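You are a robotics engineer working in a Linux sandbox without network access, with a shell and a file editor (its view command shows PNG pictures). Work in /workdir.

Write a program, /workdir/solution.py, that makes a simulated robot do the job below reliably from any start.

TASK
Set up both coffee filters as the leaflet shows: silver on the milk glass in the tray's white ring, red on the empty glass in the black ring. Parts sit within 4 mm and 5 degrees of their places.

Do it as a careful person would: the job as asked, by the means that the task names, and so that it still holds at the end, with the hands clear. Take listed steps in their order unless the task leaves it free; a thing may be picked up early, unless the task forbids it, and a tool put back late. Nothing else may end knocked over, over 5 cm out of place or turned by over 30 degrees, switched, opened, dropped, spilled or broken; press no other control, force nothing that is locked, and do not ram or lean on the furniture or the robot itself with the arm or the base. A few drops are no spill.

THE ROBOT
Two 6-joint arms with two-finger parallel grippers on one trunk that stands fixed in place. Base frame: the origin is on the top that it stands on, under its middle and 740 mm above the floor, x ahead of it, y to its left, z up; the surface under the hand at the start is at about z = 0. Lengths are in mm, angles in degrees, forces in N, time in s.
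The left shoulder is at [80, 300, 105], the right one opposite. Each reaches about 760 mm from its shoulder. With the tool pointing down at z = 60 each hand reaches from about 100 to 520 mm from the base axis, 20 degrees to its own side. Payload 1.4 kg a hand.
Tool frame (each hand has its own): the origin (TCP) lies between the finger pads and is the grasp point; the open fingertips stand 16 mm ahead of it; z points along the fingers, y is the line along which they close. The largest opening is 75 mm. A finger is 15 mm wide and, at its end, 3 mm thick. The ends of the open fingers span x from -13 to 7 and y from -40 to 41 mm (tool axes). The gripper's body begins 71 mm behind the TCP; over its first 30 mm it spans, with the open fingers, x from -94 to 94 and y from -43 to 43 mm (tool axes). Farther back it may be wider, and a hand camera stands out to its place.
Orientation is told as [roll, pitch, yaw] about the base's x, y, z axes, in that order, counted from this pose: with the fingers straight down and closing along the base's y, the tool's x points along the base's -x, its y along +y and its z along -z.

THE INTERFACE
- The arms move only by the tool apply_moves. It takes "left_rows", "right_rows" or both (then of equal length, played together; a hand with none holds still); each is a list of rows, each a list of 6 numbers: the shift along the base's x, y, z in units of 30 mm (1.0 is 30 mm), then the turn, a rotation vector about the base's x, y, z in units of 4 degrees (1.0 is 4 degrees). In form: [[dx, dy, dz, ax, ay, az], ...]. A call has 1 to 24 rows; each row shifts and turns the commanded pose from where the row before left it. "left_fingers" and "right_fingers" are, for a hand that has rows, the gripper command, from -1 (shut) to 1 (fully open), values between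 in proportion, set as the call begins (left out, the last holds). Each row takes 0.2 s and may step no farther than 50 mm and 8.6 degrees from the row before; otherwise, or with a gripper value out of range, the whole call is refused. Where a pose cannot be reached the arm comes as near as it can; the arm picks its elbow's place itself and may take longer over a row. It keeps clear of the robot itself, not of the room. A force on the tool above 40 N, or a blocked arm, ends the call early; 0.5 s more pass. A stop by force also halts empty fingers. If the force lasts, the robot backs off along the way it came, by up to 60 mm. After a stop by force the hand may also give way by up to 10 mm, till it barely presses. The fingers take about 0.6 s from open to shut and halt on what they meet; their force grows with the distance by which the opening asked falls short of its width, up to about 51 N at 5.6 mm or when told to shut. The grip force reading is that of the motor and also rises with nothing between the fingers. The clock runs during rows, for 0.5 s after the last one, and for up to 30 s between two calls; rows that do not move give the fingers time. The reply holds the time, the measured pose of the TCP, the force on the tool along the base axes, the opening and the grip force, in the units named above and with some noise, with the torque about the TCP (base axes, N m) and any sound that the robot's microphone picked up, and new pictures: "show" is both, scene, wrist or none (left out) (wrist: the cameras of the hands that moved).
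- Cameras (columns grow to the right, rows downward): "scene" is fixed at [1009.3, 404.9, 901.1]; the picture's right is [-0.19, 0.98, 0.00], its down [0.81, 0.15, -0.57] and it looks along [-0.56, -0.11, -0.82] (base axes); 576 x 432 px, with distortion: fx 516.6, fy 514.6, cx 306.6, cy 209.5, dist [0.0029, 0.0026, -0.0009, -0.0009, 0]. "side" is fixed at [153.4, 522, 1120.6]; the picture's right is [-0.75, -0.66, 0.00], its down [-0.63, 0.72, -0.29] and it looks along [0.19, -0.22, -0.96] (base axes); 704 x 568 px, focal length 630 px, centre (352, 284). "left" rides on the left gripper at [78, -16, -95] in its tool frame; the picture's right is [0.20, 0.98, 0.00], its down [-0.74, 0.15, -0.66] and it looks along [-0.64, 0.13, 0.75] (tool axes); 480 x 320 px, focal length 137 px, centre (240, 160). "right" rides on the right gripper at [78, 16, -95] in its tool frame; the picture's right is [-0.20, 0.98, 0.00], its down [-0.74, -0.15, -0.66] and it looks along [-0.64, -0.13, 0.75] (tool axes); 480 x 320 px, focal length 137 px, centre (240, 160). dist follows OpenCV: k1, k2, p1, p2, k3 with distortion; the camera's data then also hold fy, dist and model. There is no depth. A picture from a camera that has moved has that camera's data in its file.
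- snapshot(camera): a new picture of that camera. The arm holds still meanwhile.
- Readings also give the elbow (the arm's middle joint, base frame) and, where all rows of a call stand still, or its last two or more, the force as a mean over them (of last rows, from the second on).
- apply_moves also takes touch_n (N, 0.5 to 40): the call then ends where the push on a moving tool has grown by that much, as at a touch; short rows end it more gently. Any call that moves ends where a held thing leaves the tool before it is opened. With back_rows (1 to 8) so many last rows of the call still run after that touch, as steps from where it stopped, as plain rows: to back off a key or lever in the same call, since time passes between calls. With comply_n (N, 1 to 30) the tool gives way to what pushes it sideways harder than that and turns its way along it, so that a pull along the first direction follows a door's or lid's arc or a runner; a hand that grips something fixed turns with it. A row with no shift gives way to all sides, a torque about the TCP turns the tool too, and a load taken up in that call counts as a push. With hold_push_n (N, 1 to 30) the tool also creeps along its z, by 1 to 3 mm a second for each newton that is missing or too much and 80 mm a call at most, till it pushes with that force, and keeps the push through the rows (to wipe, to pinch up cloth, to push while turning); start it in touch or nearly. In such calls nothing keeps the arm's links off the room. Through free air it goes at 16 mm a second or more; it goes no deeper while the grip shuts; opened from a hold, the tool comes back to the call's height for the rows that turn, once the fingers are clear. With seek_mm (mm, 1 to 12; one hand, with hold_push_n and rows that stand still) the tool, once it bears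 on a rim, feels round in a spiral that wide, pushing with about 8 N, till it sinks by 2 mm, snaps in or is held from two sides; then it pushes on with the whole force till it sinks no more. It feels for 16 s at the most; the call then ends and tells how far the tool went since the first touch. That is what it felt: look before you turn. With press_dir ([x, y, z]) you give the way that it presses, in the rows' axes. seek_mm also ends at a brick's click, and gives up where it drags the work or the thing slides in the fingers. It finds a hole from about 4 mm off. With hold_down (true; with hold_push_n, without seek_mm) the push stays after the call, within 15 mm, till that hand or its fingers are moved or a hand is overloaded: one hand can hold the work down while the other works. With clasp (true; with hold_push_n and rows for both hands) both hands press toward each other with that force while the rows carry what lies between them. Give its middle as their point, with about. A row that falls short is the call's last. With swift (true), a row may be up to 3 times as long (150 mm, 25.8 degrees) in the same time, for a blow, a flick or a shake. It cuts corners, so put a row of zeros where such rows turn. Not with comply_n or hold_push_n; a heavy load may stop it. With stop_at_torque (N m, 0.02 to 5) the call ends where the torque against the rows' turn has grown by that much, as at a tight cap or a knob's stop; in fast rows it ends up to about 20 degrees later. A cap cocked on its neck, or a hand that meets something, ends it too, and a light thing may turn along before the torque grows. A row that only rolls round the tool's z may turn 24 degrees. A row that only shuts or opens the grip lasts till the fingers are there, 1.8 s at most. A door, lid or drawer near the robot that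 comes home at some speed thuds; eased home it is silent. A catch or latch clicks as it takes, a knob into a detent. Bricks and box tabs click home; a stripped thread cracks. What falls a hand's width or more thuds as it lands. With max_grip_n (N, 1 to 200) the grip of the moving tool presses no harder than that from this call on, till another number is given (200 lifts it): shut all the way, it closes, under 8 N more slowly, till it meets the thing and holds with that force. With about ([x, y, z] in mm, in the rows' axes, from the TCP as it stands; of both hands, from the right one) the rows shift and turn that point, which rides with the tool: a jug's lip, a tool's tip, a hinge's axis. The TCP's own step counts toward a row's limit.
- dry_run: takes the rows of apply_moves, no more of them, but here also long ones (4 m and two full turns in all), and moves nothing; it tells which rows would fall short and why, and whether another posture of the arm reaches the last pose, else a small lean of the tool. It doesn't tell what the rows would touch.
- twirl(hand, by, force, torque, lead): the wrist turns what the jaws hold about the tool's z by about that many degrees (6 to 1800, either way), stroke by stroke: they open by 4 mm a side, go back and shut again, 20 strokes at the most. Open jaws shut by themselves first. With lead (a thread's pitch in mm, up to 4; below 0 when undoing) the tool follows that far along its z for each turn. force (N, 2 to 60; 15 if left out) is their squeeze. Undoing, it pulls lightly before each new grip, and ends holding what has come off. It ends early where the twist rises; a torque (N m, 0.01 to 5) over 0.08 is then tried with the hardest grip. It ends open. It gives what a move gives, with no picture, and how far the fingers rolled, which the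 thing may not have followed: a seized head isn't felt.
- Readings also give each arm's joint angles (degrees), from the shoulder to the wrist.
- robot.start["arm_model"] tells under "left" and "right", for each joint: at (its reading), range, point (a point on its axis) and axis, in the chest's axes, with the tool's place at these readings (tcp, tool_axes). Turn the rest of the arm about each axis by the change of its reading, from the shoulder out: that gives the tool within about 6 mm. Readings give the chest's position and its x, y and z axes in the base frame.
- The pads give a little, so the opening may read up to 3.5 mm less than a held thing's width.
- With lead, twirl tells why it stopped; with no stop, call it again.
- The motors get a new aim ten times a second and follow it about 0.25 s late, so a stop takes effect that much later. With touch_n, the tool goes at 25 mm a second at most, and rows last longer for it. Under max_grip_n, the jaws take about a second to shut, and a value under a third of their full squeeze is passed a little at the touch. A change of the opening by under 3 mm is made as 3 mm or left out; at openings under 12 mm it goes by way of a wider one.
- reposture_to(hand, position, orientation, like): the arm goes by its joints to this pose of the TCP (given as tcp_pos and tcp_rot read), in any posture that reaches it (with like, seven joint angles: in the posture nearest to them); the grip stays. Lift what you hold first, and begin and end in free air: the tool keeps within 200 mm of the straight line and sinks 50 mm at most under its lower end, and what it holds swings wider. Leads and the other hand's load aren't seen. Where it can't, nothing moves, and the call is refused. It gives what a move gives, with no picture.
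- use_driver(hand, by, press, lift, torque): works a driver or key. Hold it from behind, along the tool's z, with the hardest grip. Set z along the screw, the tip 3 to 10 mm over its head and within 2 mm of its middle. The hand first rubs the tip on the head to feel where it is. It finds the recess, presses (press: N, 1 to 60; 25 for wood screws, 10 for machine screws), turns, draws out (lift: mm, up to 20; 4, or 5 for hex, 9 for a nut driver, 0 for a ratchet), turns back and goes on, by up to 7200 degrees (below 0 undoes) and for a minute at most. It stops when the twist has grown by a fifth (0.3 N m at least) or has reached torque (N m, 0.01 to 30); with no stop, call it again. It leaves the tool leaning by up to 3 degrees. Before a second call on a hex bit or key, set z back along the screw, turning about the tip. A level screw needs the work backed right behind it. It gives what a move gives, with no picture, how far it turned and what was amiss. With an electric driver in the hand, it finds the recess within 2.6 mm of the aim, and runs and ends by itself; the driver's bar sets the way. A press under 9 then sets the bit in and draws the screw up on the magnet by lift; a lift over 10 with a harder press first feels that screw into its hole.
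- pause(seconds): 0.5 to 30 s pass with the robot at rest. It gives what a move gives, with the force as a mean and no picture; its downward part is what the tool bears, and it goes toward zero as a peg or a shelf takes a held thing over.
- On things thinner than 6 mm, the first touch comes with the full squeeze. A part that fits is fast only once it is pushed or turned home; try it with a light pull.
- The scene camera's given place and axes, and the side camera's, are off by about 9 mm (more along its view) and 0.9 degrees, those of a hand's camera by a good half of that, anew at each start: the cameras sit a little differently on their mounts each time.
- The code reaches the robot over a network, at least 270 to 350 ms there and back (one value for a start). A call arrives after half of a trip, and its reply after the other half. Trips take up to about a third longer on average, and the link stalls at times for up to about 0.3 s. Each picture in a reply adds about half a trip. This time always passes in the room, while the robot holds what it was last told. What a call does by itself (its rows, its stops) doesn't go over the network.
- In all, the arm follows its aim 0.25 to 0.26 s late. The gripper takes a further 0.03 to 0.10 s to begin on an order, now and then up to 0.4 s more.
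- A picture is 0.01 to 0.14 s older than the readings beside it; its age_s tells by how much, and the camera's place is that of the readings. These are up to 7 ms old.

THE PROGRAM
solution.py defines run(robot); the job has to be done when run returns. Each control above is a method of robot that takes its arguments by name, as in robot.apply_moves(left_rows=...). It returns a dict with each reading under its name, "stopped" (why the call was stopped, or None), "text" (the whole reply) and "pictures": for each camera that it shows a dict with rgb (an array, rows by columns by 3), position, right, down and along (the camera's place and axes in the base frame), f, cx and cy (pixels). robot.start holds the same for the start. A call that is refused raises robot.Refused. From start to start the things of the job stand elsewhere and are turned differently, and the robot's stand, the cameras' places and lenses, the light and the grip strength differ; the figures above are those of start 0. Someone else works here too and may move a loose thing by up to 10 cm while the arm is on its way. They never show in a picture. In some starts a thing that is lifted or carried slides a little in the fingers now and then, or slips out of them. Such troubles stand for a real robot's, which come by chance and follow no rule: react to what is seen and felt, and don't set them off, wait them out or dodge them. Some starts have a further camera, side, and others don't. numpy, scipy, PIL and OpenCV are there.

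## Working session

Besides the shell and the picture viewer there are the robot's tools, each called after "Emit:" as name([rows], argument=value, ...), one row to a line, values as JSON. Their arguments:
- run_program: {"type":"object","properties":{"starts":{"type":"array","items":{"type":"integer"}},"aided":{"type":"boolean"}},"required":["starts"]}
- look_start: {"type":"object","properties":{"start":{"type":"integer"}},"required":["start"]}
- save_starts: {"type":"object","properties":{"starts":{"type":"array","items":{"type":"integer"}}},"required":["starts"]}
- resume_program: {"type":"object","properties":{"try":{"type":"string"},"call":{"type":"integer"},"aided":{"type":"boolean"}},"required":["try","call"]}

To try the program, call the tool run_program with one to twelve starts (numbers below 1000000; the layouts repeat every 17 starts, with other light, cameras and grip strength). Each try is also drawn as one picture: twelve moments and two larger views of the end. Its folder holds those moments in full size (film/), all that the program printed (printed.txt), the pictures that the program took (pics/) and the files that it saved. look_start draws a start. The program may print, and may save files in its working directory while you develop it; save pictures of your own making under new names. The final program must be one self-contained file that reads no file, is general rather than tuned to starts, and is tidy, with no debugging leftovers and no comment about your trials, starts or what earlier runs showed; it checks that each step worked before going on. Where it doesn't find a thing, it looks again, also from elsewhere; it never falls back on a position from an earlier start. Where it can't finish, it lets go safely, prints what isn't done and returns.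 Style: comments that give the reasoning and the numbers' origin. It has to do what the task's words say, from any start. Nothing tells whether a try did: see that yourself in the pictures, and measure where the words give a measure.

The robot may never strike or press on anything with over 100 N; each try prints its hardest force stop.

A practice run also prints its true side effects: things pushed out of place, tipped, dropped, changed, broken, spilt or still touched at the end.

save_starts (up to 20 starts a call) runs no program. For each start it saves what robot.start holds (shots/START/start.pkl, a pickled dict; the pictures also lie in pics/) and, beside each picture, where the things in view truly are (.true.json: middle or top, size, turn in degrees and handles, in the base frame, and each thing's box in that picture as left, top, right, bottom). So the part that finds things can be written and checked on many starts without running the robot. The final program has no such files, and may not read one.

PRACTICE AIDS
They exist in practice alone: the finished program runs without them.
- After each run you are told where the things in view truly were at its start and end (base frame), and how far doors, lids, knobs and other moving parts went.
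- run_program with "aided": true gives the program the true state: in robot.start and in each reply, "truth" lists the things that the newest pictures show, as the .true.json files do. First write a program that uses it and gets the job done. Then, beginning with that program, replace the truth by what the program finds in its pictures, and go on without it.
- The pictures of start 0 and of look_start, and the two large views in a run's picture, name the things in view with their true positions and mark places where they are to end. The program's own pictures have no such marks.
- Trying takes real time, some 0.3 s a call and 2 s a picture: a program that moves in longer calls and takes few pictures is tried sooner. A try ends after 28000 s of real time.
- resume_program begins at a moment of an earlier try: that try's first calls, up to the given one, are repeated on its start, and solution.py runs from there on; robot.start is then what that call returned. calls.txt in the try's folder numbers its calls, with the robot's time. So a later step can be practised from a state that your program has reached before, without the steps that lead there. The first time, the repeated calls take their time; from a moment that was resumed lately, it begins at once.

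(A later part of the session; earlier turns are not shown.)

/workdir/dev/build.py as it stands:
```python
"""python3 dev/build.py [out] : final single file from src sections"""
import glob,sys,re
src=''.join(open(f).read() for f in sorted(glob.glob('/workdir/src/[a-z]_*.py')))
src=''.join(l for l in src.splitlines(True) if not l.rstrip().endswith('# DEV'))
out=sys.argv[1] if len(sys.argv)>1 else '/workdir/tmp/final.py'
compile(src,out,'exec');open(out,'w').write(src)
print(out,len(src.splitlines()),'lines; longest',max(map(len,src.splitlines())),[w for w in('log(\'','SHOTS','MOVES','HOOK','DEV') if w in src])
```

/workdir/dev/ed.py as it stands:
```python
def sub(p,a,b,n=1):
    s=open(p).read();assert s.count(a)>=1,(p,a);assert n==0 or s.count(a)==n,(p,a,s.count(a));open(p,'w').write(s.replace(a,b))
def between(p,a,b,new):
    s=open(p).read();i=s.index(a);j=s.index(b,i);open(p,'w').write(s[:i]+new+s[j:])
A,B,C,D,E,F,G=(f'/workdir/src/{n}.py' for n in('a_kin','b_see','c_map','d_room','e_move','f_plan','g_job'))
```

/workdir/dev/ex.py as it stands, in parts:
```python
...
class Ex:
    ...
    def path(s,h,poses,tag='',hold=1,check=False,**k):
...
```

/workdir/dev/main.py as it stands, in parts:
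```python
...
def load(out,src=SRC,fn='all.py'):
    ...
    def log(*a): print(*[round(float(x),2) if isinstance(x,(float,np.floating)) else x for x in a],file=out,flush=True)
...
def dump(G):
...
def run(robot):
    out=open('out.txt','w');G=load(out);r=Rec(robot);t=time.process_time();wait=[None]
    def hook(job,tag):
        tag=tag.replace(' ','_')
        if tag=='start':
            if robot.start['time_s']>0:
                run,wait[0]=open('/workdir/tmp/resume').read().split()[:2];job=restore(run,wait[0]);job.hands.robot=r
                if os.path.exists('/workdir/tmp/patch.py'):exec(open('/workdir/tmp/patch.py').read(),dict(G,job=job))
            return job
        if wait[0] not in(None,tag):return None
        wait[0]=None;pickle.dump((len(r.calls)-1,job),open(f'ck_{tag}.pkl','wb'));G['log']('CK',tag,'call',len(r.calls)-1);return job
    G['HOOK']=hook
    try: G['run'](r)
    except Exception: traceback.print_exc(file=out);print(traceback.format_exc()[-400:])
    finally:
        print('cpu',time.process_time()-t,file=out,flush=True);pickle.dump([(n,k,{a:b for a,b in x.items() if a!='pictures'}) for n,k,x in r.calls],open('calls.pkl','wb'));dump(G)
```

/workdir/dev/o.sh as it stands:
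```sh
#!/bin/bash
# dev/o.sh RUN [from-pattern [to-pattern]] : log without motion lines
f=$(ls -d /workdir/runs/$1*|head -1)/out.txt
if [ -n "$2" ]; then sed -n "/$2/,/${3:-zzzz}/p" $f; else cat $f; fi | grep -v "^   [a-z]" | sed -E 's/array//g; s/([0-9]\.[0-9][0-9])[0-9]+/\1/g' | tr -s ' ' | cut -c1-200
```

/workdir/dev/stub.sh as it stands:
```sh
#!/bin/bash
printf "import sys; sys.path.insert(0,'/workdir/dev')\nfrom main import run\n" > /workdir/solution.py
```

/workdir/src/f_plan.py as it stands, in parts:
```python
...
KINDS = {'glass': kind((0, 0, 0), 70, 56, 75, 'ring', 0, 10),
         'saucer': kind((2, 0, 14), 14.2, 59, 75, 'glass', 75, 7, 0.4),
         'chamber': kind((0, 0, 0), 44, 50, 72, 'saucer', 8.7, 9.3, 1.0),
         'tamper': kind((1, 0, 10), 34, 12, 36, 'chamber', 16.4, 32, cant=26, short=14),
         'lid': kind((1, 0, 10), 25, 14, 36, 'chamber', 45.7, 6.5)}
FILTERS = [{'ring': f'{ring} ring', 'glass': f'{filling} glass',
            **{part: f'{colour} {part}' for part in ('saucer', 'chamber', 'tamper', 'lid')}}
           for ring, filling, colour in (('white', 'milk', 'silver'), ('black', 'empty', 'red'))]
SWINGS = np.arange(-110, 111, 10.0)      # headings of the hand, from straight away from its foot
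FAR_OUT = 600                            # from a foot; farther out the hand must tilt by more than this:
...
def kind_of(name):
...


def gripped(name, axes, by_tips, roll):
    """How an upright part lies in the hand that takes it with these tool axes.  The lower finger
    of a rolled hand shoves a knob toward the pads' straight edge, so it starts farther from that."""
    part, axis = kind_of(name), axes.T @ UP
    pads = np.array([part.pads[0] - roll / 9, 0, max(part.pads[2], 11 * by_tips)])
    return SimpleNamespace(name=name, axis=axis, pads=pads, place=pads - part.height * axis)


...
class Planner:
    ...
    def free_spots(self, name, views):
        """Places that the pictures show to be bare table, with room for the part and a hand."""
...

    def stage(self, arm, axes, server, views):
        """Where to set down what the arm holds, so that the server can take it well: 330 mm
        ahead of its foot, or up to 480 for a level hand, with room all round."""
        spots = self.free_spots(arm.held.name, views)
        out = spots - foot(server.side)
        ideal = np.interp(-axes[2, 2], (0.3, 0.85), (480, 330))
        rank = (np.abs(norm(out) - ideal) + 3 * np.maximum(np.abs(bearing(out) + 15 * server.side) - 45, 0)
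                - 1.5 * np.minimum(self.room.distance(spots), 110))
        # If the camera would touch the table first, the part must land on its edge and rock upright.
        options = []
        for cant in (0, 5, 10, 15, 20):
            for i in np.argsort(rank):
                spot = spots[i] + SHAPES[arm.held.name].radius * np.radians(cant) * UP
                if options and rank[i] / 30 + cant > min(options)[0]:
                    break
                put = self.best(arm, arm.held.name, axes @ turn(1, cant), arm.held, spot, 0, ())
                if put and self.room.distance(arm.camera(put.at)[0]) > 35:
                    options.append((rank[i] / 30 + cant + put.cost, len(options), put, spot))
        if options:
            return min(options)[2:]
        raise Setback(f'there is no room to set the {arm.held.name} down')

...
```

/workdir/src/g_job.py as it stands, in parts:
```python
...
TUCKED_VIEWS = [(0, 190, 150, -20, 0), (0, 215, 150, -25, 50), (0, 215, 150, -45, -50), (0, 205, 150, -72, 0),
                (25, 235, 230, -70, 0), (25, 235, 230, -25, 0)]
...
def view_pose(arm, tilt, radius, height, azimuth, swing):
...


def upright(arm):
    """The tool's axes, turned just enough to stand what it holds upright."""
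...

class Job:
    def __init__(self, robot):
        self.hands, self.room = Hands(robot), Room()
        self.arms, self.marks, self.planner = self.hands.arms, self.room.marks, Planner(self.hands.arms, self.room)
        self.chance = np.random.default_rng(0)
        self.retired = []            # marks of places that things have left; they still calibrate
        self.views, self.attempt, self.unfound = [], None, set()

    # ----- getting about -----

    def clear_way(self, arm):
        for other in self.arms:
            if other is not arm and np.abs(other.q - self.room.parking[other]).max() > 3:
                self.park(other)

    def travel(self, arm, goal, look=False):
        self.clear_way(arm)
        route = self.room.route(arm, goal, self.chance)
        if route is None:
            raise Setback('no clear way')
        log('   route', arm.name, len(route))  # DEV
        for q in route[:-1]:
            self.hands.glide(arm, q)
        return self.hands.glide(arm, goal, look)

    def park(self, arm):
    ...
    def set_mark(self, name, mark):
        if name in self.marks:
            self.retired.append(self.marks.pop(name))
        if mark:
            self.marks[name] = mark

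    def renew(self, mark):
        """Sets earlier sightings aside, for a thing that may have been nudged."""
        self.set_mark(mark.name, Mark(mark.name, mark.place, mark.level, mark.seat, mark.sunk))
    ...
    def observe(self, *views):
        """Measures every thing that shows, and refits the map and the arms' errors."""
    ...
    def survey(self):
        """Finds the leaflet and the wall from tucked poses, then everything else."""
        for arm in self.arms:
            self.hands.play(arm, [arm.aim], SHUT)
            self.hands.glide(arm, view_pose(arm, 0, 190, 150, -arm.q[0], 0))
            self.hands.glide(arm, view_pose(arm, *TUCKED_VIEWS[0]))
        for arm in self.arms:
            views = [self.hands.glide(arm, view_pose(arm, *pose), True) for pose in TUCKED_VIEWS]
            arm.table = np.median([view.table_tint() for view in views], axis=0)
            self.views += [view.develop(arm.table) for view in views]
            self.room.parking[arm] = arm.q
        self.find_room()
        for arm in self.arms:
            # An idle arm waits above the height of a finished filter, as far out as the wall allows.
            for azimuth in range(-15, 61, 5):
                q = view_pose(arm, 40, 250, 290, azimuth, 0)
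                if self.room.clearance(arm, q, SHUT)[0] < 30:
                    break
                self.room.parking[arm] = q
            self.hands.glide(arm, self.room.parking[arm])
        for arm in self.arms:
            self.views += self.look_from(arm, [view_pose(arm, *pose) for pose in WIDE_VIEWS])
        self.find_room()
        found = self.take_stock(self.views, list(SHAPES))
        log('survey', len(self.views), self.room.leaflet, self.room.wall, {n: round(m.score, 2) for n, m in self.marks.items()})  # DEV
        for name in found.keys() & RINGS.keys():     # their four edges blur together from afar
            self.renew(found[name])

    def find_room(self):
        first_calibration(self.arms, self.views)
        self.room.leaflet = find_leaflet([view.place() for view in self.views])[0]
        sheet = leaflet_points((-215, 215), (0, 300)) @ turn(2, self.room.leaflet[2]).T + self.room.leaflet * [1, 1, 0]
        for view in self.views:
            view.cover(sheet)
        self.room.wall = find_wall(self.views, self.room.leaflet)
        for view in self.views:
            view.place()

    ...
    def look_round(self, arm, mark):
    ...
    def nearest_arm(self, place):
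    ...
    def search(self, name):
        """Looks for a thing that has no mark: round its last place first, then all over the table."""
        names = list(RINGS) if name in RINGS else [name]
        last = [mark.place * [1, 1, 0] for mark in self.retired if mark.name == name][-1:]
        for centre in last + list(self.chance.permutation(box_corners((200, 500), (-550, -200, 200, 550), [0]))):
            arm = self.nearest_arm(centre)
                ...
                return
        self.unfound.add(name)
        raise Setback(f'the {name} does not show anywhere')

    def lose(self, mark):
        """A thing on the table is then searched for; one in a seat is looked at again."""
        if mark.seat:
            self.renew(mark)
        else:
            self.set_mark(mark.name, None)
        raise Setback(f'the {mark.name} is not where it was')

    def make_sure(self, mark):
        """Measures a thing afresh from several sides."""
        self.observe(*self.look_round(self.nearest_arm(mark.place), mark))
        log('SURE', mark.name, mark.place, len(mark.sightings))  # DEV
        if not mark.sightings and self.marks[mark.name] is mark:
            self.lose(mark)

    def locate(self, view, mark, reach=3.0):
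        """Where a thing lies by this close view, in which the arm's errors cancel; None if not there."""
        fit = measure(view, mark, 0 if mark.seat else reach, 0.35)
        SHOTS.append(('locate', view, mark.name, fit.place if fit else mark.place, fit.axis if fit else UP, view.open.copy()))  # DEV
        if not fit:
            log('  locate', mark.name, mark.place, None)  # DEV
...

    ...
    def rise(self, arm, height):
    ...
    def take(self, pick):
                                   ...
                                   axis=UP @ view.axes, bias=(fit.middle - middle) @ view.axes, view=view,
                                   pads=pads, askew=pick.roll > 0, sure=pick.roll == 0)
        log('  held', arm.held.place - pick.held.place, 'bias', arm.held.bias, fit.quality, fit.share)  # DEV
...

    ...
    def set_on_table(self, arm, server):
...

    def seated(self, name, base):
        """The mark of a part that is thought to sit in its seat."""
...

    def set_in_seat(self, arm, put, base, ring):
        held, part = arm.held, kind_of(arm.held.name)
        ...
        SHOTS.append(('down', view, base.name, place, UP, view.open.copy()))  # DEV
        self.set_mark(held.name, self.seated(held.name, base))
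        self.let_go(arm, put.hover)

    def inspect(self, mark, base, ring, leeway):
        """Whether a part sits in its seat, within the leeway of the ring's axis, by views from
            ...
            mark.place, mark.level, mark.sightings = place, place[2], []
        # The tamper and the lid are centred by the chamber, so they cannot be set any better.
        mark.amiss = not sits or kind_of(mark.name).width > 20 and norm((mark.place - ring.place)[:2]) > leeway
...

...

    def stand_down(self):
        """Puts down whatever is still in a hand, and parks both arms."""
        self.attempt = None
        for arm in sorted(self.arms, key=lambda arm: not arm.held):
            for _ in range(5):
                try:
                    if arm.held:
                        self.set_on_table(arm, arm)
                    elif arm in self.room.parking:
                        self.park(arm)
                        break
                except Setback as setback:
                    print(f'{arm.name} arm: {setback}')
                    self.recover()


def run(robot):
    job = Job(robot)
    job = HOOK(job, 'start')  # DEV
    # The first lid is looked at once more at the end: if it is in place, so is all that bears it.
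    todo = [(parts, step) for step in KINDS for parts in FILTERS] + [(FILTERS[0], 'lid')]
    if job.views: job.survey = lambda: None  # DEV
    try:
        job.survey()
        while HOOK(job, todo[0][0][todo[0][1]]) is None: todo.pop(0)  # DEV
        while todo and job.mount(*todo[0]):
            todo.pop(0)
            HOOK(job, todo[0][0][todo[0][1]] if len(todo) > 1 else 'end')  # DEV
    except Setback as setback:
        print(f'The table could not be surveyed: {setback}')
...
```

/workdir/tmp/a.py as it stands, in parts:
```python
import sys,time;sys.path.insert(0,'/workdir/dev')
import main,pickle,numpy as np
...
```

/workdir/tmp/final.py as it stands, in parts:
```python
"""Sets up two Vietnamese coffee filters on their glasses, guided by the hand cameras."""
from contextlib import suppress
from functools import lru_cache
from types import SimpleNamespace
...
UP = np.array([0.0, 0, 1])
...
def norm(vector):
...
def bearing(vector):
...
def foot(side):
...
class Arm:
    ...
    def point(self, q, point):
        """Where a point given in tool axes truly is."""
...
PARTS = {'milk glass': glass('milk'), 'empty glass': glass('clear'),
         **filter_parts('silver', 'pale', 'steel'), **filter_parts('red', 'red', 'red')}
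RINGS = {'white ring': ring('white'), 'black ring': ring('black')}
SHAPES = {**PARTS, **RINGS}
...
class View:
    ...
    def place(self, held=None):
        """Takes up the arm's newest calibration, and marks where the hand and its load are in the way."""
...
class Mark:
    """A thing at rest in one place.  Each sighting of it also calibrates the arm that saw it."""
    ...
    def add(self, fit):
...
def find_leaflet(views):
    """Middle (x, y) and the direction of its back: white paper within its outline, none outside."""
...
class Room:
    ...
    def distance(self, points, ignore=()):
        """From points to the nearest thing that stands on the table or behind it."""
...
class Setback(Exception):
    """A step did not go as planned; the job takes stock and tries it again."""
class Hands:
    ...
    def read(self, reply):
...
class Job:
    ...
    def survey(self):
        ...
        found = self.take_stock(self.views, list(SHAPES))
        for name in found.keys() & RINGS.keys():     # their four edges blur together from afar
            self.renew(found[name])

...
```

```bash
cd /workdir; cp -r src tmp/src_017; cat > tmp/e.py <<'EOF'
import sys; sys.path.insert(0,'/workdir/dev')
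from ed import *
sub(A,'from contextlib import suppress\n','from collections import Counter\nfrom contextlib import suppress\n')
# ---- plan: names by role, put-back
sub(F,'''SWINGS = np.arange''','''ORDER = [parts[role] for role in KINDS for parts in FILTERS]
SWINGS = np.arange''')
sub(F,'''def gripped(''','''def filter_of(name):
    return next(parts for parts in FILTERS if name in parts.values())


def seat_of(name):
    return filter_of(name)[kind_of(name).seat]


def gripped(''')
between(F,'    def stage(self','        # If the camera would touch','''    def stage(self, arm, axes, server, views):
        """Where to set down what the arm holds, so that the server can take it well: 330 mm
        ahead of its foot, or up to 480 for a level hand, with room all round.  With no server
        the part goes back to where it was taken, or as near to there as it can."""
        spots, home = self.free_spots(arm.held.name, views), arm.held.home
        if server:
            out, ideal = spots - foot(server.side), np.interp(-axes[2, 2], (0.3, 0.85), (480, 330))
            rank = (np.abs(norm(out) - ideal) + 3 * np.maximum(np.abs(bearing(out) + 15 * server.side) - 45, 0)
                    - 1.5 * np.minimum(self.room.distance(spots), 110))
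        else:
            spots = spots if home.seat else np.vstack([spots, home.place * [1, 1, 0]])
            rank = 3 * norm(spots - home.place)
''')
# ---- job
between(G,'        self.views, self.attempt, self.unfound','    # ----- getting about','''        self.views = []              # those of the survey
        self.attempt = None          # the arm that is down at a part or a seat, and its readings there
        self.done, self.unfound, self.resettings = set(), set(), Counter()
        for arm in self.arms:
            self.room.parking[arm] = view_pose(arm, *TUCKED_VIEWS[-1])

''')
between(G,'        route = self.room.route(arm, goal','        log(\'   route','''        for _ in range(3):           # each try draws other poses to pass through
            route = self.room.route(arm, goal, self.chance)
            if route is not None:
                break
        else:
            raise Setback(f'the {arm.name} arm has no clear way')
''')
sub(G,'''        if mark:
            self.marks[name] = mark
''','''        if mark:
            self.marks[name] = mark
        else:
            self.done.discard(name)
''')
sub(G,'''        """Finds the leaflet and the wall from tucked poses, then everything else."""
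''','''        """Finds the leaflet and the wall from tucked poses, then everything else."""
        self.views = []
''')
sub(G,'''            self.room.parking[arm] = arm.q
        self.find_room()''','''        self.find_room()''')
sub(G,'''        self.room.leaflet = find_leaflet([view.place() for view in self.views])[0]
''','''        self.room.leaflet, merit = find_leaflet([view.place() for view in self.views])
        log('LEAFLET', merit)  # DEV
''')
between(G,'        self.unfound.add(name)','    def locate(','''        self.unfound.add(name)
        if name in PARTS and name != self.next_part():
            return
        if name in PARTS and seat_of(name) in self.marks:
            self.set_mark(name, self.seated(name))   # it is nowhere else, so its seat is looked at next
        raise Setback(f'the {name} does not show anywhere on the table')

    def lose(self, mark):
        """A thing in a seat is then looked at from several sides; any other is searched for."""
        if mark.seat and mark.sightings:
            self.renew(mark)
        else:
            self.set_mark(mark.name, None)
        raise Setback(f'the {mark.name} is not where it was')

    def make_sure(self, mark):
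        """Measures a thing afresh from several sides."""
        self.observe(*self.look_round(self.nearest_arm(mark.place), mark))
        log('SURE', mark.name, mark.place, len(mark.sightings))  # DEV
        if not mark.sightings and self.marks[mark.name] is mark:
            self.lose(mark)

''')
sub(G,"pads=pads, askew=pick.roll > 0, sure=pick.roll == 0)","pads=pads, home=mark, askew=pick.roll > 0, sure=True)")
between(G,'    def seated(self','    def set_in_seat','''    def seated(self, name):
        """The mark of a part that is thought to sit in its seat."""
        part, base = kind_of(name), self.marks[seat_of(name)]
        level = base.level + part.level
        return Mark(name, base.place * [1, 1, 0] + level * UP, level, base.name, min(part.depth, 20))

''')
sub(G,"self.seated(held.name, base)","self.seated(held.name)")
sub(G,"def inspect(self, mark, base, ring, leeway):","def inspect(self, mark, base, ring):")
between(G,'        # The tamper and the lid are centred','zzzzEND' if 0 else '    def stand_down','''        # The tamper and the lid are centred by the chamber, so they cannot be set any better.  The
        # others may be 2.5 mm off, which leaves 1.5 for the measuring; after a resetting a little more.
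        off = norm((mark.place - ring.place)[:2]) * (kind_of(mark.name).width > 20)
        mark.amiss = not sits or off > 2.5 + 0.5 * self.resettings[mark.name]
        log('RING', (mark.place - ring.place)[:2], 'AMISS' if mark.amiss else '')  # DEV
        if mark.amiss:
            self.resettings[mark.name] += 1
        else:
            self.done.add(mark.name)

    # ----- the course of the job -----

    def next_part(self):
        return next((name for name in ORDER if name not in self.done), None)

    def work_on(self, name):
        """Does the one thing that the present state calls for to bring this part into its seat."""
        needed = name, seat_of(name), filter_of(name)['ring']
        mark, base, ring = map(self.marks.get, needed)
        seat = base.place + kind_of(name).level * UP if base else None
        stack = ['tray'] + [other.name for other in map(self.marks.get, filter_of(name).values()) if other and other.seat]
        holder = next((arm for arm in self.arms if arm.held), None)
        # Things whose place is not known might be in the way, so each gets one search at once.
        missing = [key for key in SHAPES if key not in self.marks and (key in needed or key not in self.unfound)]
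        if holder and not (base and ring and holder.held.sure):
            self.set_on_table(holder, None)
        elif holder:
            held = holder.held
            put = held.name == name and not held.askew and self.planner.seat(holder, upright(holder), held, seat, stack)
            if put:
                self.set_in_seat(holder, put, base, ring)
            else:
                self.set_on_table(holder, self.nearest_arm(seat))
        elif missing:
            self.search(missing[0])
        elif mark.seat and not mark.amiss:
            self.inspect(mark, base, ring)
        elif not base.sightings and not mark.seat:
            self.make_sure(base)
        else:
            pick = self.planner.pick(mark, seat, stack)
            log('MOUNT', pick.mark.name, self.hands.time, pick.arm.name, 'tilt', pick.tilt, pick.roll, 'gap', pick.gap, pick.cost, pick.at)  # DEV
            if pick.mark.sightings or pick.mark.seat:
                self.take(pick)
            else:
                self.make_sure(pick.mark)

    def carry_out(self):
        """Works until all parts are in place.  It gives up when the same setback comes for the
        fifth time, or when a part, which as a rule takes 3 to 7 passes, has taken 40."""
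        passes, setbacks = Counter(), Counter()
        while (name := self.next_part()) and passes[name] < 40 and 5 not in setbacks.values():
            HOOK(self, name) if not passes[name] else 0  # DEV
            passes[name] += 1
            self.attempt = None
            try:
                self.work_on(name) if self.marks else self.survey()
            except Setback as setback:
                print(f'Setback: {setback}.')
                log('SETBACK', name, self.hands.time, setback)  # DEV
                setbacks[name, str(setback)] += 1
                self.recover()

    def recover(self):
        """Notes where a part has slipped out, and draws the hand back out of what it was doing."""
        for arm in self.arms:
            if arm.held and arm.width < 3:
                name, place, arm.held = arm.held.name, arm.point(arm.q, arm.held.place), None
                log('SLIPPED', name, place)  # DEV
                self.retired.append(Mark(name, place, 0))
                if seat_of(name) in self.marks and norm((place - self.marks[seat_of(name)].place)[:2]) < 12:
                    self.set_mark(name, self.seated(name))
        if self.attempt:
            self.planner.failures.append(self.attempt)
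            with suppress(Setback):
                self.rise(self.attempt[0], 40)

''')
s=open(G).read();s=s[:s.index('    def stand_down')]+'''    def stand_down(self):
        """Puts back whatever is still in a hand, and parks both arms."""
        self.attempt = None
        for arm in sorted(self.arms, key=lambda arm: not arm.held):
            for _ in range(6):
                try:
                    if not arm.held:
                        self.park(arm)
                        break
                    self.set_on_table(arm, None)
                except Setback as setback:
                    print(f'Setback: {setback}.')
                    self.recover()


def run(robot):
    job = Job(robot)
    job = HOOK(job, 'start')  # DEV
    try:
        job.carry_out()
        if not job.next_part():
            # The first lid is looked at once more: if it is still in place, so is all that bears it.
            job.done.remove(FILTERS[0]['lid'])
            job.carry_out()
    finally:
        job.stand_down()
    undone = [name for name in ORDER if name not in job.done]
    print(f'Not in place: {", ".join(undone)}.' if undone else 'Both filters are set up.')
'''
open(G,'w').write(s)
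M='/workdir/dev/main.py'
between(M,"        if wait[0] not in(None,tag)","    G['HOOK']=hook","""        tag+='_2'*os.path.exists(f'ck_{tag}.pkl')
        pickle.dump((len(r.calls)-1,job),open(f'ck_{tag}.pkl','wb'));G['log']('CK',tag,'call',len(r.calls)-1);return job
""")
EOF
python3 tmp/e.py && python3 dev/build.py; grep -n "sure" src/g_job.py
```

```text
/workdir/tmp/final.py 1644 lines; longest 126 []
77:        """Whether a thing is too far under or inside another one to be measured."""
82:        """Measures every thing that shows, and refits the map and the arms' errors."""
86:                fit = None if self.hidden(mark) else measure(view, mark)
164:                for fit in filter(None, (measure(view, mark) for view in views)):
211:    def make_sure(self, mark):
212:        """Measures a thing afresh from several sides."""
220:        fit = measure(view, mark, 0 if mark.seat else reach, 0.35)
310:                                   pads=pads, home=mark, askew=pick.roll > 0, sure=True)
354:            held.sure = False
371:                held.sure = False
433:        if holder and not (base and ring and holder.held.sure):
447:            self.make_sure(base)
454:                self.make_sure(pick.mark)
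```

```bash
cd /workdir; cat > tmp/e.py <<'EOF'
import sys; sys.path.insert(0,'/workdir/dev')
from ed import *
sub(G,'''                self.work_on(name) if self.marks else self.survey()
''','''                if not self.marks:
                    self.survey()
                self.work_on(name)
''')
sub(G,'''        for name in found.keys() & RINGS.keys():''','''        if not found:
            raise Setback('none of the things shows')
        for name in found.keys() & RINGS.keys():''')
EOF
python3 tmp/e.py && python3 dev/build.py; awk 'length>120{print FILENAME":"FNR": "length}' tmp/final.py; dev/stub.sh
```

```text
/workdir/tmp/final.py 1648 lines; longest 126 []
tmp/final.py:719: 124
tmp/final.py:759: 122
tmp/final.py:909: 122
tmp/final.py:1264: 123
tmp/final.py:1403: 126
tmp/final.py:1567: 122
```

Emit:
run_program(starts=[8,10,11,12,13,14,16], aided=true)

```text
start 8: the simulator could not run this start; take another

start 10: the program ran to its end; ended at 1476 s after 488 calls; force stops 0; side effects: none; picture: runs/018_start10/film.png
truly, at the start (base frame, mm): coffee tray middle [375.0, -289.0, 10.0], turned -127.0 degrees; milk glass middle [580.0, -346.0, 41.0], turned 141.0 degrees; silver filter saucer middle [374.0, 51.0, 9.0], turned 137.0 degrees; silver filter chamber middle [424.0, -65.0, 26.0], turned -33.0 degrees; silver filter tamper middle [380.0, -519.0, 19.0], turned 39.0 degrees; silver filter lid middle [271.0, -138.0, 16.0], turned -42.0 degrees; empty glass middle [230.0, -10.0, 41.0], turned -120.0 degrees; red filter saucer middle [480.0, -427.0, 9.0], turned 76.0 degrees; red filter chamber middle [719.0, -400.0, 26.0], turned 158.0 degrees; red filter tamper middle [326.0, -73.0, 19.0], turned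 140.0 degrees; red filter lid middle [607.0, -533.0, 16.0], turned 161.0 degrees; leaflet middle [673.0, -76.0, 133.0], turned -41.0 degrees
truly, at the end (base frame, mm): coffee tray middle [375.0, -289.0, 10.0], turned -127.0 degrees; milk glass middle [414.0, -239.0, 50.0], turned 154.0 degrees; silver filter saucer middle [414.0, -239.0, 93.0], turned 108.0 degrees; silver filter chamber middle [413.0, -239.0, 119.0], turned -46.0 degrees; silver filter tamper middle [414.0, -239.0, 128.0], turned 84.0 degrees; silver filter lid middle [412.0, -240.0, 154.0], turned -49.0 degrees; empty glass middle [337.0, -339.0, 50.0], turned 165.0 degrees; red filter saucer middle [338.0, -339.0, 93.0], turned 54.0 degrees; red filter chamber middle [338.0, -338.0, 119.0], turned 159.0 degrees; red filter tamper middle [339.0, -338.0, 128.0], turned 91.0 degrees; red filter lid middle [338.0, -338.0, 154.0], turned 167.0 degrees
Setback: the silver saucer has not gone into the milk glass.
Both filters are set up.

start 11: the program ran to its end; ended at 1370 s after 453 calls; force stops 0; side effects: none; picture: runs/018_start11/film.png
truly, at the start (base frame, mm): coffee tray middle [306.0, -284.0, 10.0], turned -141.0 degrees; milk glass middle [576.0, -226.0, 41.0], turned 13.0 degrees; silver filter saucer middle [160.0, -207.0, 9.0], turned -30.0 degrees; silver filter chamber middle [278.0, 94.0, 26.0], turned 27.0 degrees; silver filter tamper middle [519.0, -407.0, 19.0], turned 50.0 degrees; silver filter lid middle [126.0, 14.0, 16.0], turned -176.0 degrees; empty glass middle [190.0, 130.0, 41.0], turned -162.0 degrees; red filter saucer middle [565.0, -499.0, 9.0], turned 166.0 degrees; red filter chamber middle [393.0, -448.0, 26.0], turned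 -80.0 degrees; red filter tamper middle [361.0, -13.0, 19.0], turned -2.0 degrees; red filter lid middle [643.0, -590.0, 16.0], turned 108.0 degrees; leaflet middle [602.0, 10.0, 133.0], turned -54.0 degrees
truly, at the end (base frame, mm): coffee tray middle [306.0, -284.0, 10.0], turned -141.0 degrees; milk glass middle [355.0, -245.0, 50.0], turned 15.0 degrees; silver filter saucer middle [354.0, -245.0, 93.0], turned -24.0 degrees; silver filter chamber middle [354.0, -244.0, 119.0], turned -34.0 degrees; silver filter tamper middle [353.0, -244.0, 128.0], turned 75.0 degrees; silver filter lid middle [354.0, -244.0, 154.0], turned 126.0 degrees; empty glass middle [257.0, -322.0, 50.0], turned 78.0 degrees; red filter saucer middle [257.0, -323.0, 93.0], turned 161.0 degrees; red filter chamber middle [257.0, -323.0, 119.0], turned -93.0 degrees; red filter tamper middle [256.0, -323.0, 128.0], turned -54.0 degrees; red filter lid middle [256.0, -324.0, 154.0], turned 108.0 degrees
Both filters are set up.

start 12: the program ran to its end; ended at 1530 s after 511 calls; force stops 0; side effects: none; picture: runs/018_start12/film.png
truly, at the start (base frame, mm): coffee tray middle [401.0, -258.0, 10.0], turned -78.0 degrees; milk glass middle [441.0, -593.0, 41.0], turned 146.0 degrees; silver filter saucer middle [104.0, -106.0, 9.0], turned -39.0 degrees; silver filter chamber middle [423.0, 133.0, 26.0], turned -34.0 degrees; silver filter tamper middle [241.0, -688.0, 19.0], turned -95.0 degrees; silver filter lid middle [197.0, -237.0, 16.0], turned 94.0 degrees; empty glass middle [347.0, -58.0, 41.0], turned 87.0 degrees; red filter saucer middle [240.0, -429.0, 9.0], turned -9.0 degrees; red filter chamber middle [180.0, -556.0, 26.0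], turned 168.0 degrees; red filter tamper middle [496.0, 13.0, 19.0], turned -1.0 degrees; red filter lid middle [339.0, -565.0, 16.0], turned -19.0 degrees
truly, at the end (base frame, mm): coffee tray middle [401.0, -258.0, 10.0], turned -78.0 degrees; milk glass middle [388.0, -197.0, 50.0], turned -162.0 degrees; silver filter saucer middle [388.0, -197.0, 93.0], turned -85.0 degrees; silver filter chamber middle [388.0, -196.0, 119.0], turned -65.0 degrees; silver filter lid middle [388.0, -196.0, 154.0], turned 129.0 degrees; empty glass middle [414.0, -318.0, 50.0], turned 37.0 degrees; red filter saucer middle [413.0, -318.0, 93.0], turned 11.0 degrees; red filter chamber middle [412.0, -318.0, 119.0], turned -130.0 degrees; red filter tamper middle [412.0, -319.0, 128.0], turned -86.0 degrees; red filter lid middle [412.0, -317.0, 154.0], turned 20.0 degrees
Both filters are set up.

start 13: the program ran to its end; ended at 1324 s after 433 calls; force stops 0; side effects: none; picture: runs/018_start13/film.png
truly, at the start (base frame, mm): coffee tray middle [315.0, -126.0, 10.0], turned -91.0 degrees; milk glass middle [411.0, -331.0, 41.0], turned -94.0 degrees; silver filter saucer middle [389.0, 124.0, 9.0], turned 150.0 degrees; silver filter chamber middle [378.0, 371.0, 26.0], turned 177.0 degrees; silver filter tamper middle [225.0, -561.0, 19.0], turned 150.0 degrees; silver filter lid middle [169.0, 122.0, 16.0], turned -104.0 degrees; empty glass middle [85.0, -75.0, 41.0], turned 89.0 degrees; red filter saucer middle [453.0, -238.0, 9.0], turned -92.0 degrees; red filter chamber middle [349.0, -456.0, 26.0], turned -140.0 degrees; red filter tamper middle [435.0, -32.0, 19.0], turned 15.0 degrees; red filter lid middle [185.0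, -420.0, 16.0], turned -32.0 degrees; leaflet middle [630.0, -227.0, 133.0], turned -93.0 degrees
truly, at the end (base frame, mm): coffee tray middle [315.0, -126.0, 10.0], turned -91.0 degrees; milk glass middle [316.0, -64.0, 50.0], turned -45.0 degrees; silver filter saucer middle [316.0, -63.0, 93.0], turned 122.0 degrees; silver filter chamber middle [315.0, -63.0, 119.0], turned 119.0 degrees; silver filter tamper middle [315.0, -63.0, 128.0], turned -109.0 degrees; silver filter lid middle [315.0, -62.0, 154.0], turned -137.0 degrees; empty glass middle [313.0, -187.0, 50.0], turned -35.0 degrees; red filter saucer middle [313.0, -188.0, 93.0], turned -86.0 degrees; red filter chamber middle [313.0, -187.0, 119.0], turned -94.0 degrees; red filter tamper middle [312.0, -187.0, 128.0], turned -25.0 degrees; red filter lid middle [313.0, -187.0, 154.0], turned 68.0 degrees
Both filters are set up.

start 14: the simulator could not run this start; take another

start 16: the program did not end by itself; ended at 734 s after 236 calls; force stops 0; side effects: coffee red chamber is still touched; picture: runs/018_start16/film.png
truly, at the start (base frame, mm): coffee tray middle [303.0, 142.0, 10.0], turned -89.0 degrees; milk glass middle [433.0, 131.0, 41.0], turned 159.0 degrees; silver filter saucer middle [214.0, 334.0, 9.0], turned 3.0 degrees; silver filter chamber middle [418.0, 573.0, 26.0], turned 24.0 degrees; silver filter tamper middle [255.0, -81.0, 19.0], turned 136.0 degrees; silver filter lid middle [164.0, 114.0, 16.0], turned -176.0 degrees; empty glass middle [369.0, 324.0, 41.0], turned -14.0 degrees; red filter saucer middle [136.0, -82.0, 9.0], turned 93.0 degrees; red filter chamber middle [390.0, -356.0, 26.0], turned 152.0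 degrees; red filter tamper middle [431.0, 461.0, 19.0], turned 54.0 degrees; red filter lid middle [410.0, -110.0, 16.0], turned 12.0 degrees; leaflet middle [616.0, 148.0, 133.0], turned -95.0 degrees
truly, at the end (base frame, mm): coffee tray middle [303.0, 142.0, 10.0], turned -89.0 degrees; milk glass middle [302.0, 204.0, 50.0], turned 162.0 degrees; silver filter saucer middle [301.0, 203.0, 93.0], turned -61.0 degrees; silver filter chamber middle [301.0, 204.0, 119.0], turned -45.0 degrees; silver filter tamper middle [255.0, -81.0, 19.0], turned 136.0 degrees; silver filter lid middle [164.0, 114.0, 16.0], turned -176.0 degrees; empty glass middle [304.0, 79.0, 50.0], turned -68.0 degrees; red filter saucer middle [303.0, 80.0, 93.0], turned 129.0 degrees; red filter chamber middle [302.0, 79.0, 136.0], turned -150.0 degrees; red filter tamper middle [431.0, 461.0, 19.0], turned 54.0 degrees; red filter lid middle [410.0, -110.0, 16.0], turned 12.0 degrees; leaflet middle [616.0, 148.0, 133.0], turned -95.0 degrees
```

```bash
cd /workdir; uptime; free -m; nproc; ls -d runs/018*; for s in 8 14 16; do echo == $s; ls -la runs/018_start$s 2>/dev/null | head -30 | cut -c24-; tail -3 runs/018_start$s/out.txt 2>/dev/null | cut -c1-160; tail -5 runs/018_start$s/printed.txt; done; dmesg 2>/dev/null | tail -5; cat solution.py
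```

```text
 03:35:06 up  2:06,  0 users,  load average: 0.00, 0.00, 0.64
               total        used        free      shared  buff/cache   available
Mem:            3984         222        3858          13          55        3762
Swap:              0           0           0
2
runs/018_start10
runs/018_start11
runs/018_start12
runs/018_start13
runs/018_start14
runs/018_start16
runs/018_start8
== 8

nt     4096 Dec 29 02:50 .
nt     4096 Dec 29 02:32 ..
nt    20480 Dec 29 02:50 .link
nt    94498 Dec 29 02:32 all.py
nt 13512099 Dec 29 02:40 ck_empty_glass.pkl
nt     3181 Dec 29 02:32 ck_milk_glass.pkl
nt 13532655 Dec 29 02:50 ck_red_chamber.pkl
nt 13522549 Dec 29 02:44 ck_red_saucer.pkl
nt 13526912 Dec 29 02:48 ck_silver_chamber.pkl
nt 13517673 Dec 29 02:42 ck_silver_saucer.pkl
nt    25768 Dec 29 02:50 out.txt
nt    12288 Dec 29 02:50 pics
nt        0 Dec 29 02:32 printed.txt
nt       67 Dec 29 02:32 solution.py
   route left 1
   glide left 16 miss [-0.11 -0.11  0.14 -0.15 -0.15  0.02] mm [0.21 0.13 0.04]
   glide left 19 miss [ 0.08 -0.22 -0.06 -0.2   0.18  0.01] mm [-0.09 -1.07  1.9 ]
== 14

nt     4096 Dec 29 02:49 .
nt     4096 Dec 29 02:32 ..
nt    20480 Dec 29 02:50 .link
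nt    94498 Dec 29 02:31 all.py
nt 15814036 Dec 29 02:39 ck_empty_glass.pkl
nt     3181 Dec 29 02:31 ck_milk_glass.pkl
nt 15834712 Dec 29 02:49 ck_red_chamber.pkl
nt 15823789 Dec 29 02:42 ck_red_saucer.pkl
nt 15828143 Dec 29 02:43 ck_silver_chamber.pkl
nt 15819086 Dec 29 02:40 ck_silver_saucer.pkl
nt    26083 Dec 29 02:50 out.txt
nt    12288 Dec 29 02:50 pics
nt        0 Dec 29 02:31 printed.txt
nt       67 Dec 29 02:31 solution.py
   glide left 11 miss [-0.03  0.34 -0.09  0.49 -0.   -0.23] mm [-0.25  1.29 -2.17]
   glide left 9 miss [0.18 0.17 0.01 0.13 0.14 0.01] mm [-0.86 -0.26 -1.28]
   match [0 0] 1.0 0.79
== 16

nt     4096 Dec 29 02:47 .
nt     4096 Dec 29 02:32 ..
nt    94498 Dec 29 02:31 all.py
nt     5528 Jan  1  1970 calls.txt
nt 15824267 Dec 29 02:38 ck_empty_glass.pkl
nt     3181 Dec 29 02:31 ck_milk_glass.pkl
nt 15844662 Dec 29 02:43 ck_red_chamber.pkl
nt 15834386 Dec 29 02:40 ck_red_saucer.pkl
nt 15839259 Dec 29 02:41 ck_silver_chamber.pkl
nt 15829677 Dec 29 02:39 ck_silver_saucer.pkl
nt     4096 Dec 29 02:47 film
nt  1400715 Jan  1  1970 film.png
nt    22083 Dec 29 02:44 out.txt
nt    12288 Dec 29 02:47 pics
nt        0 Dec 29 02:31 printed.txt
nt       67 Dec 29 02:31 solution.py
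   pulse [-0.15 -0.09] did [ 0.04 -0.03 -0.01 -0.02  0.01 -0.03]
   pulse [-0.13 -0.  ] did [-0.06  0.01 -0.05 -0.02 -0.    0.02]
   pulse [-0.07 -0.12] did [-0.02 -0.01 -0.01 -0.   -0.1  -0.01]
import sys; sys.path.insert(0,'/workdir/dev')
from main import run
```

```bash
cd /workdir; for s in 10 11 12 13; do echo == $s; ls -la --time-style=full-iso runs/018_start$s/all.py runs/018_start$s/out.txt | cut -c38-; dev/o.sh 018_start$s | grep -E "^(SETBACK|STOP|MOVED|SEARCH|SLIPPED|STAGE|SURE|look_from|cpu|LEAFLET)|AMISS" | cut -c1-150; done
```

```text
== 10
2-29 02:31:56.218036006 +0000 runs/018_start10/all.py
2-29 03:08:17.298704931 +0000 runs/018_start10/out.txt
LEAFLET 1.27
LEAFLET 1.33
SURE white ring [ 412.74 -240.98 8.97] 3
STAGE red chamber [ 300. -625. 0.] 53.0 [-58.52 1.18 137.82 -15.34 77.98 -9.62]
SETBACK silver saucer 571.3 the silver saucer has not gone into the milk glass
STAGE silver saucer [372.96 51.98 0. ] 42.99 [49.76 46.84 58.52 61.53 88.28 -8.98]
cpu 167.31
== 11
2-29 02:32:16.544910415 +0000 runs/018_start11/all.py
2-29 03:06:39.718700815 +0000 runs/018_start11/out.txt
LEAFLET 1.45
LEAFLET 1.53
SURE white ring [ 349.37 -242.66 9.19] 3
STAGE red lid [ 350. -575. 0.] 49.85 [-45.89 4.03 136.16 -10.38 81.81 -10.97]
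cpu 157.46
== 12
2-29 02:32:16.795689534 +0000 runs/018_start12/all.py
2-29 03:08:43.934706054 +0000 runs/018_start12/out.txt
LEAFLET 1.27
LEAFLET 1.36
SURE white ring [ 409.37 -196.52 9.1 ] 3
STAGE red tamper [250. -25. 0.] 83.52 [ 60.45 11.66 111.79 33.66 88.24 -0.45]
STAGE silver lid [250. -25. 0.] 62.88 [ 54.19 8.95 115.72 41.84 89.17 -2.75]
STAGE silver lid [250. -25. 0.] 56.6 [ 54.85 9.28 115.75 41.82 90.44 -3.12]
cpu 159.32
== 13
2-29 02:31:54.898170572 +0000 runs/018_start13/all.py
2-29 03:06:17.986699898 +0000 runs/018_start13/out.txt
LEAFLET 1.36
LEAFLET 1.47
SURE white ring [310.03 -66.18 9.26] 3
cpu 157.82
```

```bash
cd /workdir; sed -n '/MOUNT silver saucer/,/SETBACK/p' runs/018_start10/out.txt | cut -c1-170 | head -40; ls runs/018_start10/pics | head -8; cat runs/018_start10/pics/$(ls runs/018_start10/pics | grep json | head -1) | head -c 600; cat dev/show.py; python3 -c "
import pickle;S=pickle.load(open('runs/018_start10/shots.pkl','rb'));print([(i,s[0],s[1]) for i,s in enumerate(S) if 20<i<36])"
```

```text
MOUNT silver saucer 524.3 right tilt 10 0 gap 41.07 1.62 [49.46 47.4  57.67 62.1  88.15 -9.15]
   route right 2
   glide right 14 miss [ 0.   -0.09  0.21  0.04 -0.13 -0.09] mm [-0.93 -0.07 -0.34]
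   glide right 15 miss [ 0.16  0.03 -0.01 -0.09  0.18  0.2 ] mm [-0.46  0.91 -0.18]
  locate silver saucer [373.03  52.    -0.17] [-0.16 -0.4   0.11] 0.7 1.0 -> [-0.1  -0.32 -0.03]
   glide right 5 miss [ 0.05 -0.02  0.49 -0.03  0.14 -0.21] mm [-1.14 -1.55 -2.1 ]
  locate silver saucer [372.98  51.97  -0.2 ] [ 0.16 -0.03 -0.12] 0.66 0.96 -> [ 0.09 -0.09 -0.01]
   pulse [-0.43 -0.13] did [-0.   -0.01 -0.03 -0.44 -0.1  -0.04]
   glide right 3 miss [-0.03 -0.02  0.03  0.01  0.01 -0.03] mm [ 0.11 -0.29  0.06]
  lowered [ 0.3  -0.2   0.41]
  trimmed [ 0.3  -0.2   0.41]
  shut 56.7
  held [ 0.49 -2.31  0.51] bias [-0.29 -0.17  0.5 ] 0.68 0.77
   glide right 3 miss [ 0.01 -0.26  0.02 -0.02  0.08 -0.05] mm [0.29 0.09 2.01]
   glide right 5 miss [-0.03 -0.11  0.06 -0.05 -0.03  0.15] mm [ 0.02 -0.01  0.62]
   match [0 0] 1.0 0.89
   route right 2
   glide right 10 miss [ 0.01 -0.44  0.77 -0.17  0.15  0.14] mm [-1.42 -1.25 -0.2 ]
   glide right 11 miss [ 0.04  0.24 -0.2   0.04  0.21  0.14] mm [ 0.72 -0.09 -0.65]
   match [0 0] 1.0 0.66
  locate milk glass [ 413.13 -239.62    9.26] [ 2.12  1.24 -0.12] 0.49 0.72 -> [1.72 1.18 0.23]
   glide right 4 miss [-0.03  0.21 -0.25  0.21 -0.19  0.25] mm [ 0.11  0.6  -0.16]
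   pulse [0.   0.15] did [ 0.01  0.   -0.01 -0.    0.14  0.01]
   match [0 0] 1.0 0.66
   glide right 3 miss [-0.05 -1.13  0.11 -0.14 -0.15  0.03] mm [-0.19  0.1   6.25]
   glide right 3 miss [ 0.05 -1.18 -0.03 -0.01 -0.06 -0.02] mm [-0.18  0.44  7.18]
  lowered [0.31 0.89 6.11]
SETBACK silver saucer 571.3 the silver saucer has not gone into the milk glass
MOUNT silver saucer 624.3 right tilt 10 0 gap 40.41 1.77 [49.75 46.91 58.7  61.61 88.18 -9.17]
   route right 1
   glide right 11 miss [-0.    0.44 -0.85  0.38 -0.21 -0.1 ] mm [0.83 1.41 0.7 ]
   glide right 11 miss [-0.07 -0.27  0.5  -0.27  0.01 -0.1 ] mm [ 0.22 -0.82 -0.08]
  locate silver saucer [370.13  52.54  -0.36] [-0.15 -0.33  0.68] 0.66 1.0 -> [ 0.1  -0.04  0.04]
   glide right 5 miss [-0.09 -0.31  0.18 -0.02 -0.07 -0.1 ] mm [ 0.25 -0.6   1.68]
  locate silver saucer [370.09  52.64  -0.37] [ 0.41  1.85 -1.62] 0.66 0.97 -> [-0.4  0.9 -0.1]
   pulse [-0.23 -0.61] did [ 0.05 -0.02 -0.01  0.02 -0.7   0.07]
   pulse [-0.23  0.21] did [ 0.01  0.01 -0.1  -0.48  0.11 -0.03]
   pulse [0.33 0.12] did [ 0.01 -0.04  0.09 -0.   -0.01 -0.04]
   pulse [0.25 0.15] did [ 0.09  0.03 -0.09  0.5   0.3   0.04]
   glide right 3 miss [-0.01 -0.25  0.07  0.01 -0.07 -0.02] mm [-0.11  0.06  1.72]
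000_left.json
000_left.png
000_right.json
000_right.png
000_scene.json
000_scene.png
000_side.json
000_side.png
{"position": [311.2, 205.5, 236.1], "right": [-0.1975, 0.9803, -0.009], "down": [0.7442, 0.1559, 0.6496], "along": [0.6381, 0.1215, -0.7603], "f": 137.2, "cx": 240.0, "cy": 160.0, "age_s": 0.131}"""python3 dev/show.py RUN i j k | a:b   -> tmp/m.png with crops of the logged shots"""
import sys,pickle,glob,cv2,numpy as np
run=sorted(glob.glob(f'/workdir/runs/{sys.argv[1]}*'))[0];S=pickle.load(open(run+'/shots.pkl','rb'))
if len(sys.argv)==2: print(' '.join(f'{i}:{t[0][:2]}-{t[1].split()[0][0]}{t[1].split()[1][:2]}' for i,t in enumerate(S)));sys.exit()
I=[]
for a in sys.argv[2:]: I+=list(range(*map(int,a.split(':')))) if ':' in a else [int(a)]
ims=[];k=3 if len(I)<=9 else 2
for i in I:
    if i>=len(S):break
    tag,n,rgb,mask,u=S[i]
    if rgb.ndim<3:rgb=cv2.imdecode(rgb,1);mask=np.unpackbits(mask).reshape(320,480)>0
    im=rgb[:,:,::-1].copy();im[~mask]=im[~mask]*.75+np.uint8([50,0,0])
    c=np.clip(np.median(u,0),[75,65],[405,255]).astype(int);o=c-[75,65]
    im=cv2.resize(im[o[1]:o[1]+130,o[0]:o[0]+150],None,fx=k,fy=k,interpolation=cv2.INTER_CUBIC)
    for a in (u-o+.5)*k-.5:cv2.circle(im,(int(a[0]*16),int(a[1]*16)),8,(0,255,255),-1,cv2.LINE_AA,shift=4)
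    im=im[::-1,::-1].copy();cv2.putText(im,f'{i} {tag} {n}',(4,14),0,.45,(255,0,255),1,cv2.LINE_AA);ims.append(im)
cols=3 if k==3 else 5;ims+=[0*ims[0]]*(-len(ims)%cols);cv2.imwrite('/workdir/tmp/m.png',np.vstack([np.hstack(ims[i:i+cols]) for i in range(0,len(ims),cols)]))
[(21, 'inspect', 'empty glass'), (22, 'inspect', 'empty glass'), (23, 'inspect', 'empty glass'), (24, 'locate', 'silver saucer'), (25, 'locate', 'silver saucer'), (26, 'shut', 'silver saucer'), (27, 'locate', 'milk glass'), (28, 'entry', 'milk glass'), (29, 'blocked', 'milk glass'), (30, 'table', 'silver saucer'), (31, 'locate', 'silver saucer'), (32, 'locate', 'silver saucer'), (33, 'shut', 'silver saucer'), (34, 'locate', 'milk glass'), (35, 'entry', 'milk glass')]
```

```bash
cd /workdir; python3 dev/show.py 018_start10 26:30 33:37; sed -n '/SETBACK/,/CK red_saucer/p' runs/018_start10/out.txt | grep -E "locate milk|held|PLACED|RING|lowered" | cut -c1-170; grep -hE "locate (milk|empty) glass \[.* (8|9)\.[0-9]+ *\]" runs/01[68]*/out.txt | tr -s ' ' | cut -d']' -f2- | cut -c1-80
```

```text
  lowered [-1.56 -2.01  0.13]
  lowered [-0.43 -0.38  1.82]
  held [ 0.01 -1.3   2.09] bias [-0.96 -0.29  1.67] 0.69 0.79
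  locate milk glass [ 415.23 -237.78    9.21] [-2.03 -0.07  6.81] 0.56 0.7 -> [ 0.  0. -0.]
  lowered [-0.56 -0.47  0.07]
PLACED silver saucer base [-2.66 -0.6 ] high 0.44 lean 0.36 4 True
RING [0.74 1.55] 
 [-0.61 -0.1 0.78] 0.61 0.87 -> [-0.16 0.17 0.03]
 [-0.54 -0.75 1.83] 0.63 0.75 -> [ 0.07 -0.24 0.06]
 [ 0.1 -0.37 0.51] 0.71 0.8 -> [ 0.27 -0.26 0.05]
 [-0.11 0.38 -0.59] 0.81 0.72 -> [-0.26 0.34 -0.06]
 [-0.39 0.28 0.91] 0.66 0.8 -> [0. 0.13 0.03]
 [-0.38 -0.2 -0.24] 0.77 0.74 -> [-0.36 -0.18 -0.08]
 [-0.51 -0.08 0.79] 0.73 0.81 -> [-0.16 0.01 0. ]
 [-0.55 -0.23 0.3 ] 0.85 0.74 -> [-0.35 -0.25 -0.04]
 [ 2.12 1.24 -0.12] 0.49 0.72 -> [1.72 1.18 0.23]
 [-2.03 -0.07 6.81] 0.56 0.7 -> [ 0. 0. -0.]
 [-0.73 0.69 0.98] 0.76 0.71 -> [-0.36 0.43 -0.04]
 [-0.28 -0.31 0.33] 0.71 0.78 -> [-0.12 -0.3 -0.01]
 [-0.57 0.41 0.97] 0.76 0.81 -> [-0.05 0. 0.04]
 [ 0.35 -0.26 0.25] 0.68 0.69 -> [ 0.37 -0.24 0.07]
 [-0.8 0.02 0.27] 0.84 0.75 -> [-0.58 -0.07 -0.08]
 [ 1.08 0.61 -0.77] 0.68 0.85 -> [ 0.72 0.82 -0.04]
 [-0.67 0.24 0.79] 0.75 0.75 -> [-0.26 0.24 -0.02]
 [ 0.2 1.07 -0.89] 0.7 0.81 -> [-0.11 1.09 -0.12]
 [0.06 1.29 0.52] 0.75 0.79 -> [ 0.3 1.02 -0.05]
 [-0.2 -0.11 0.31] 0.7 0.77 -> [-0.07 -0.12 0. ]
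 [-0.41 -0.39 0.15] 0.62 0.8 -> [-0.29 -0.33 -0.07]
 [-0.22 0.15 0. ] 0.8 0.74 -> [-0.17 0.14 -0.03]
```

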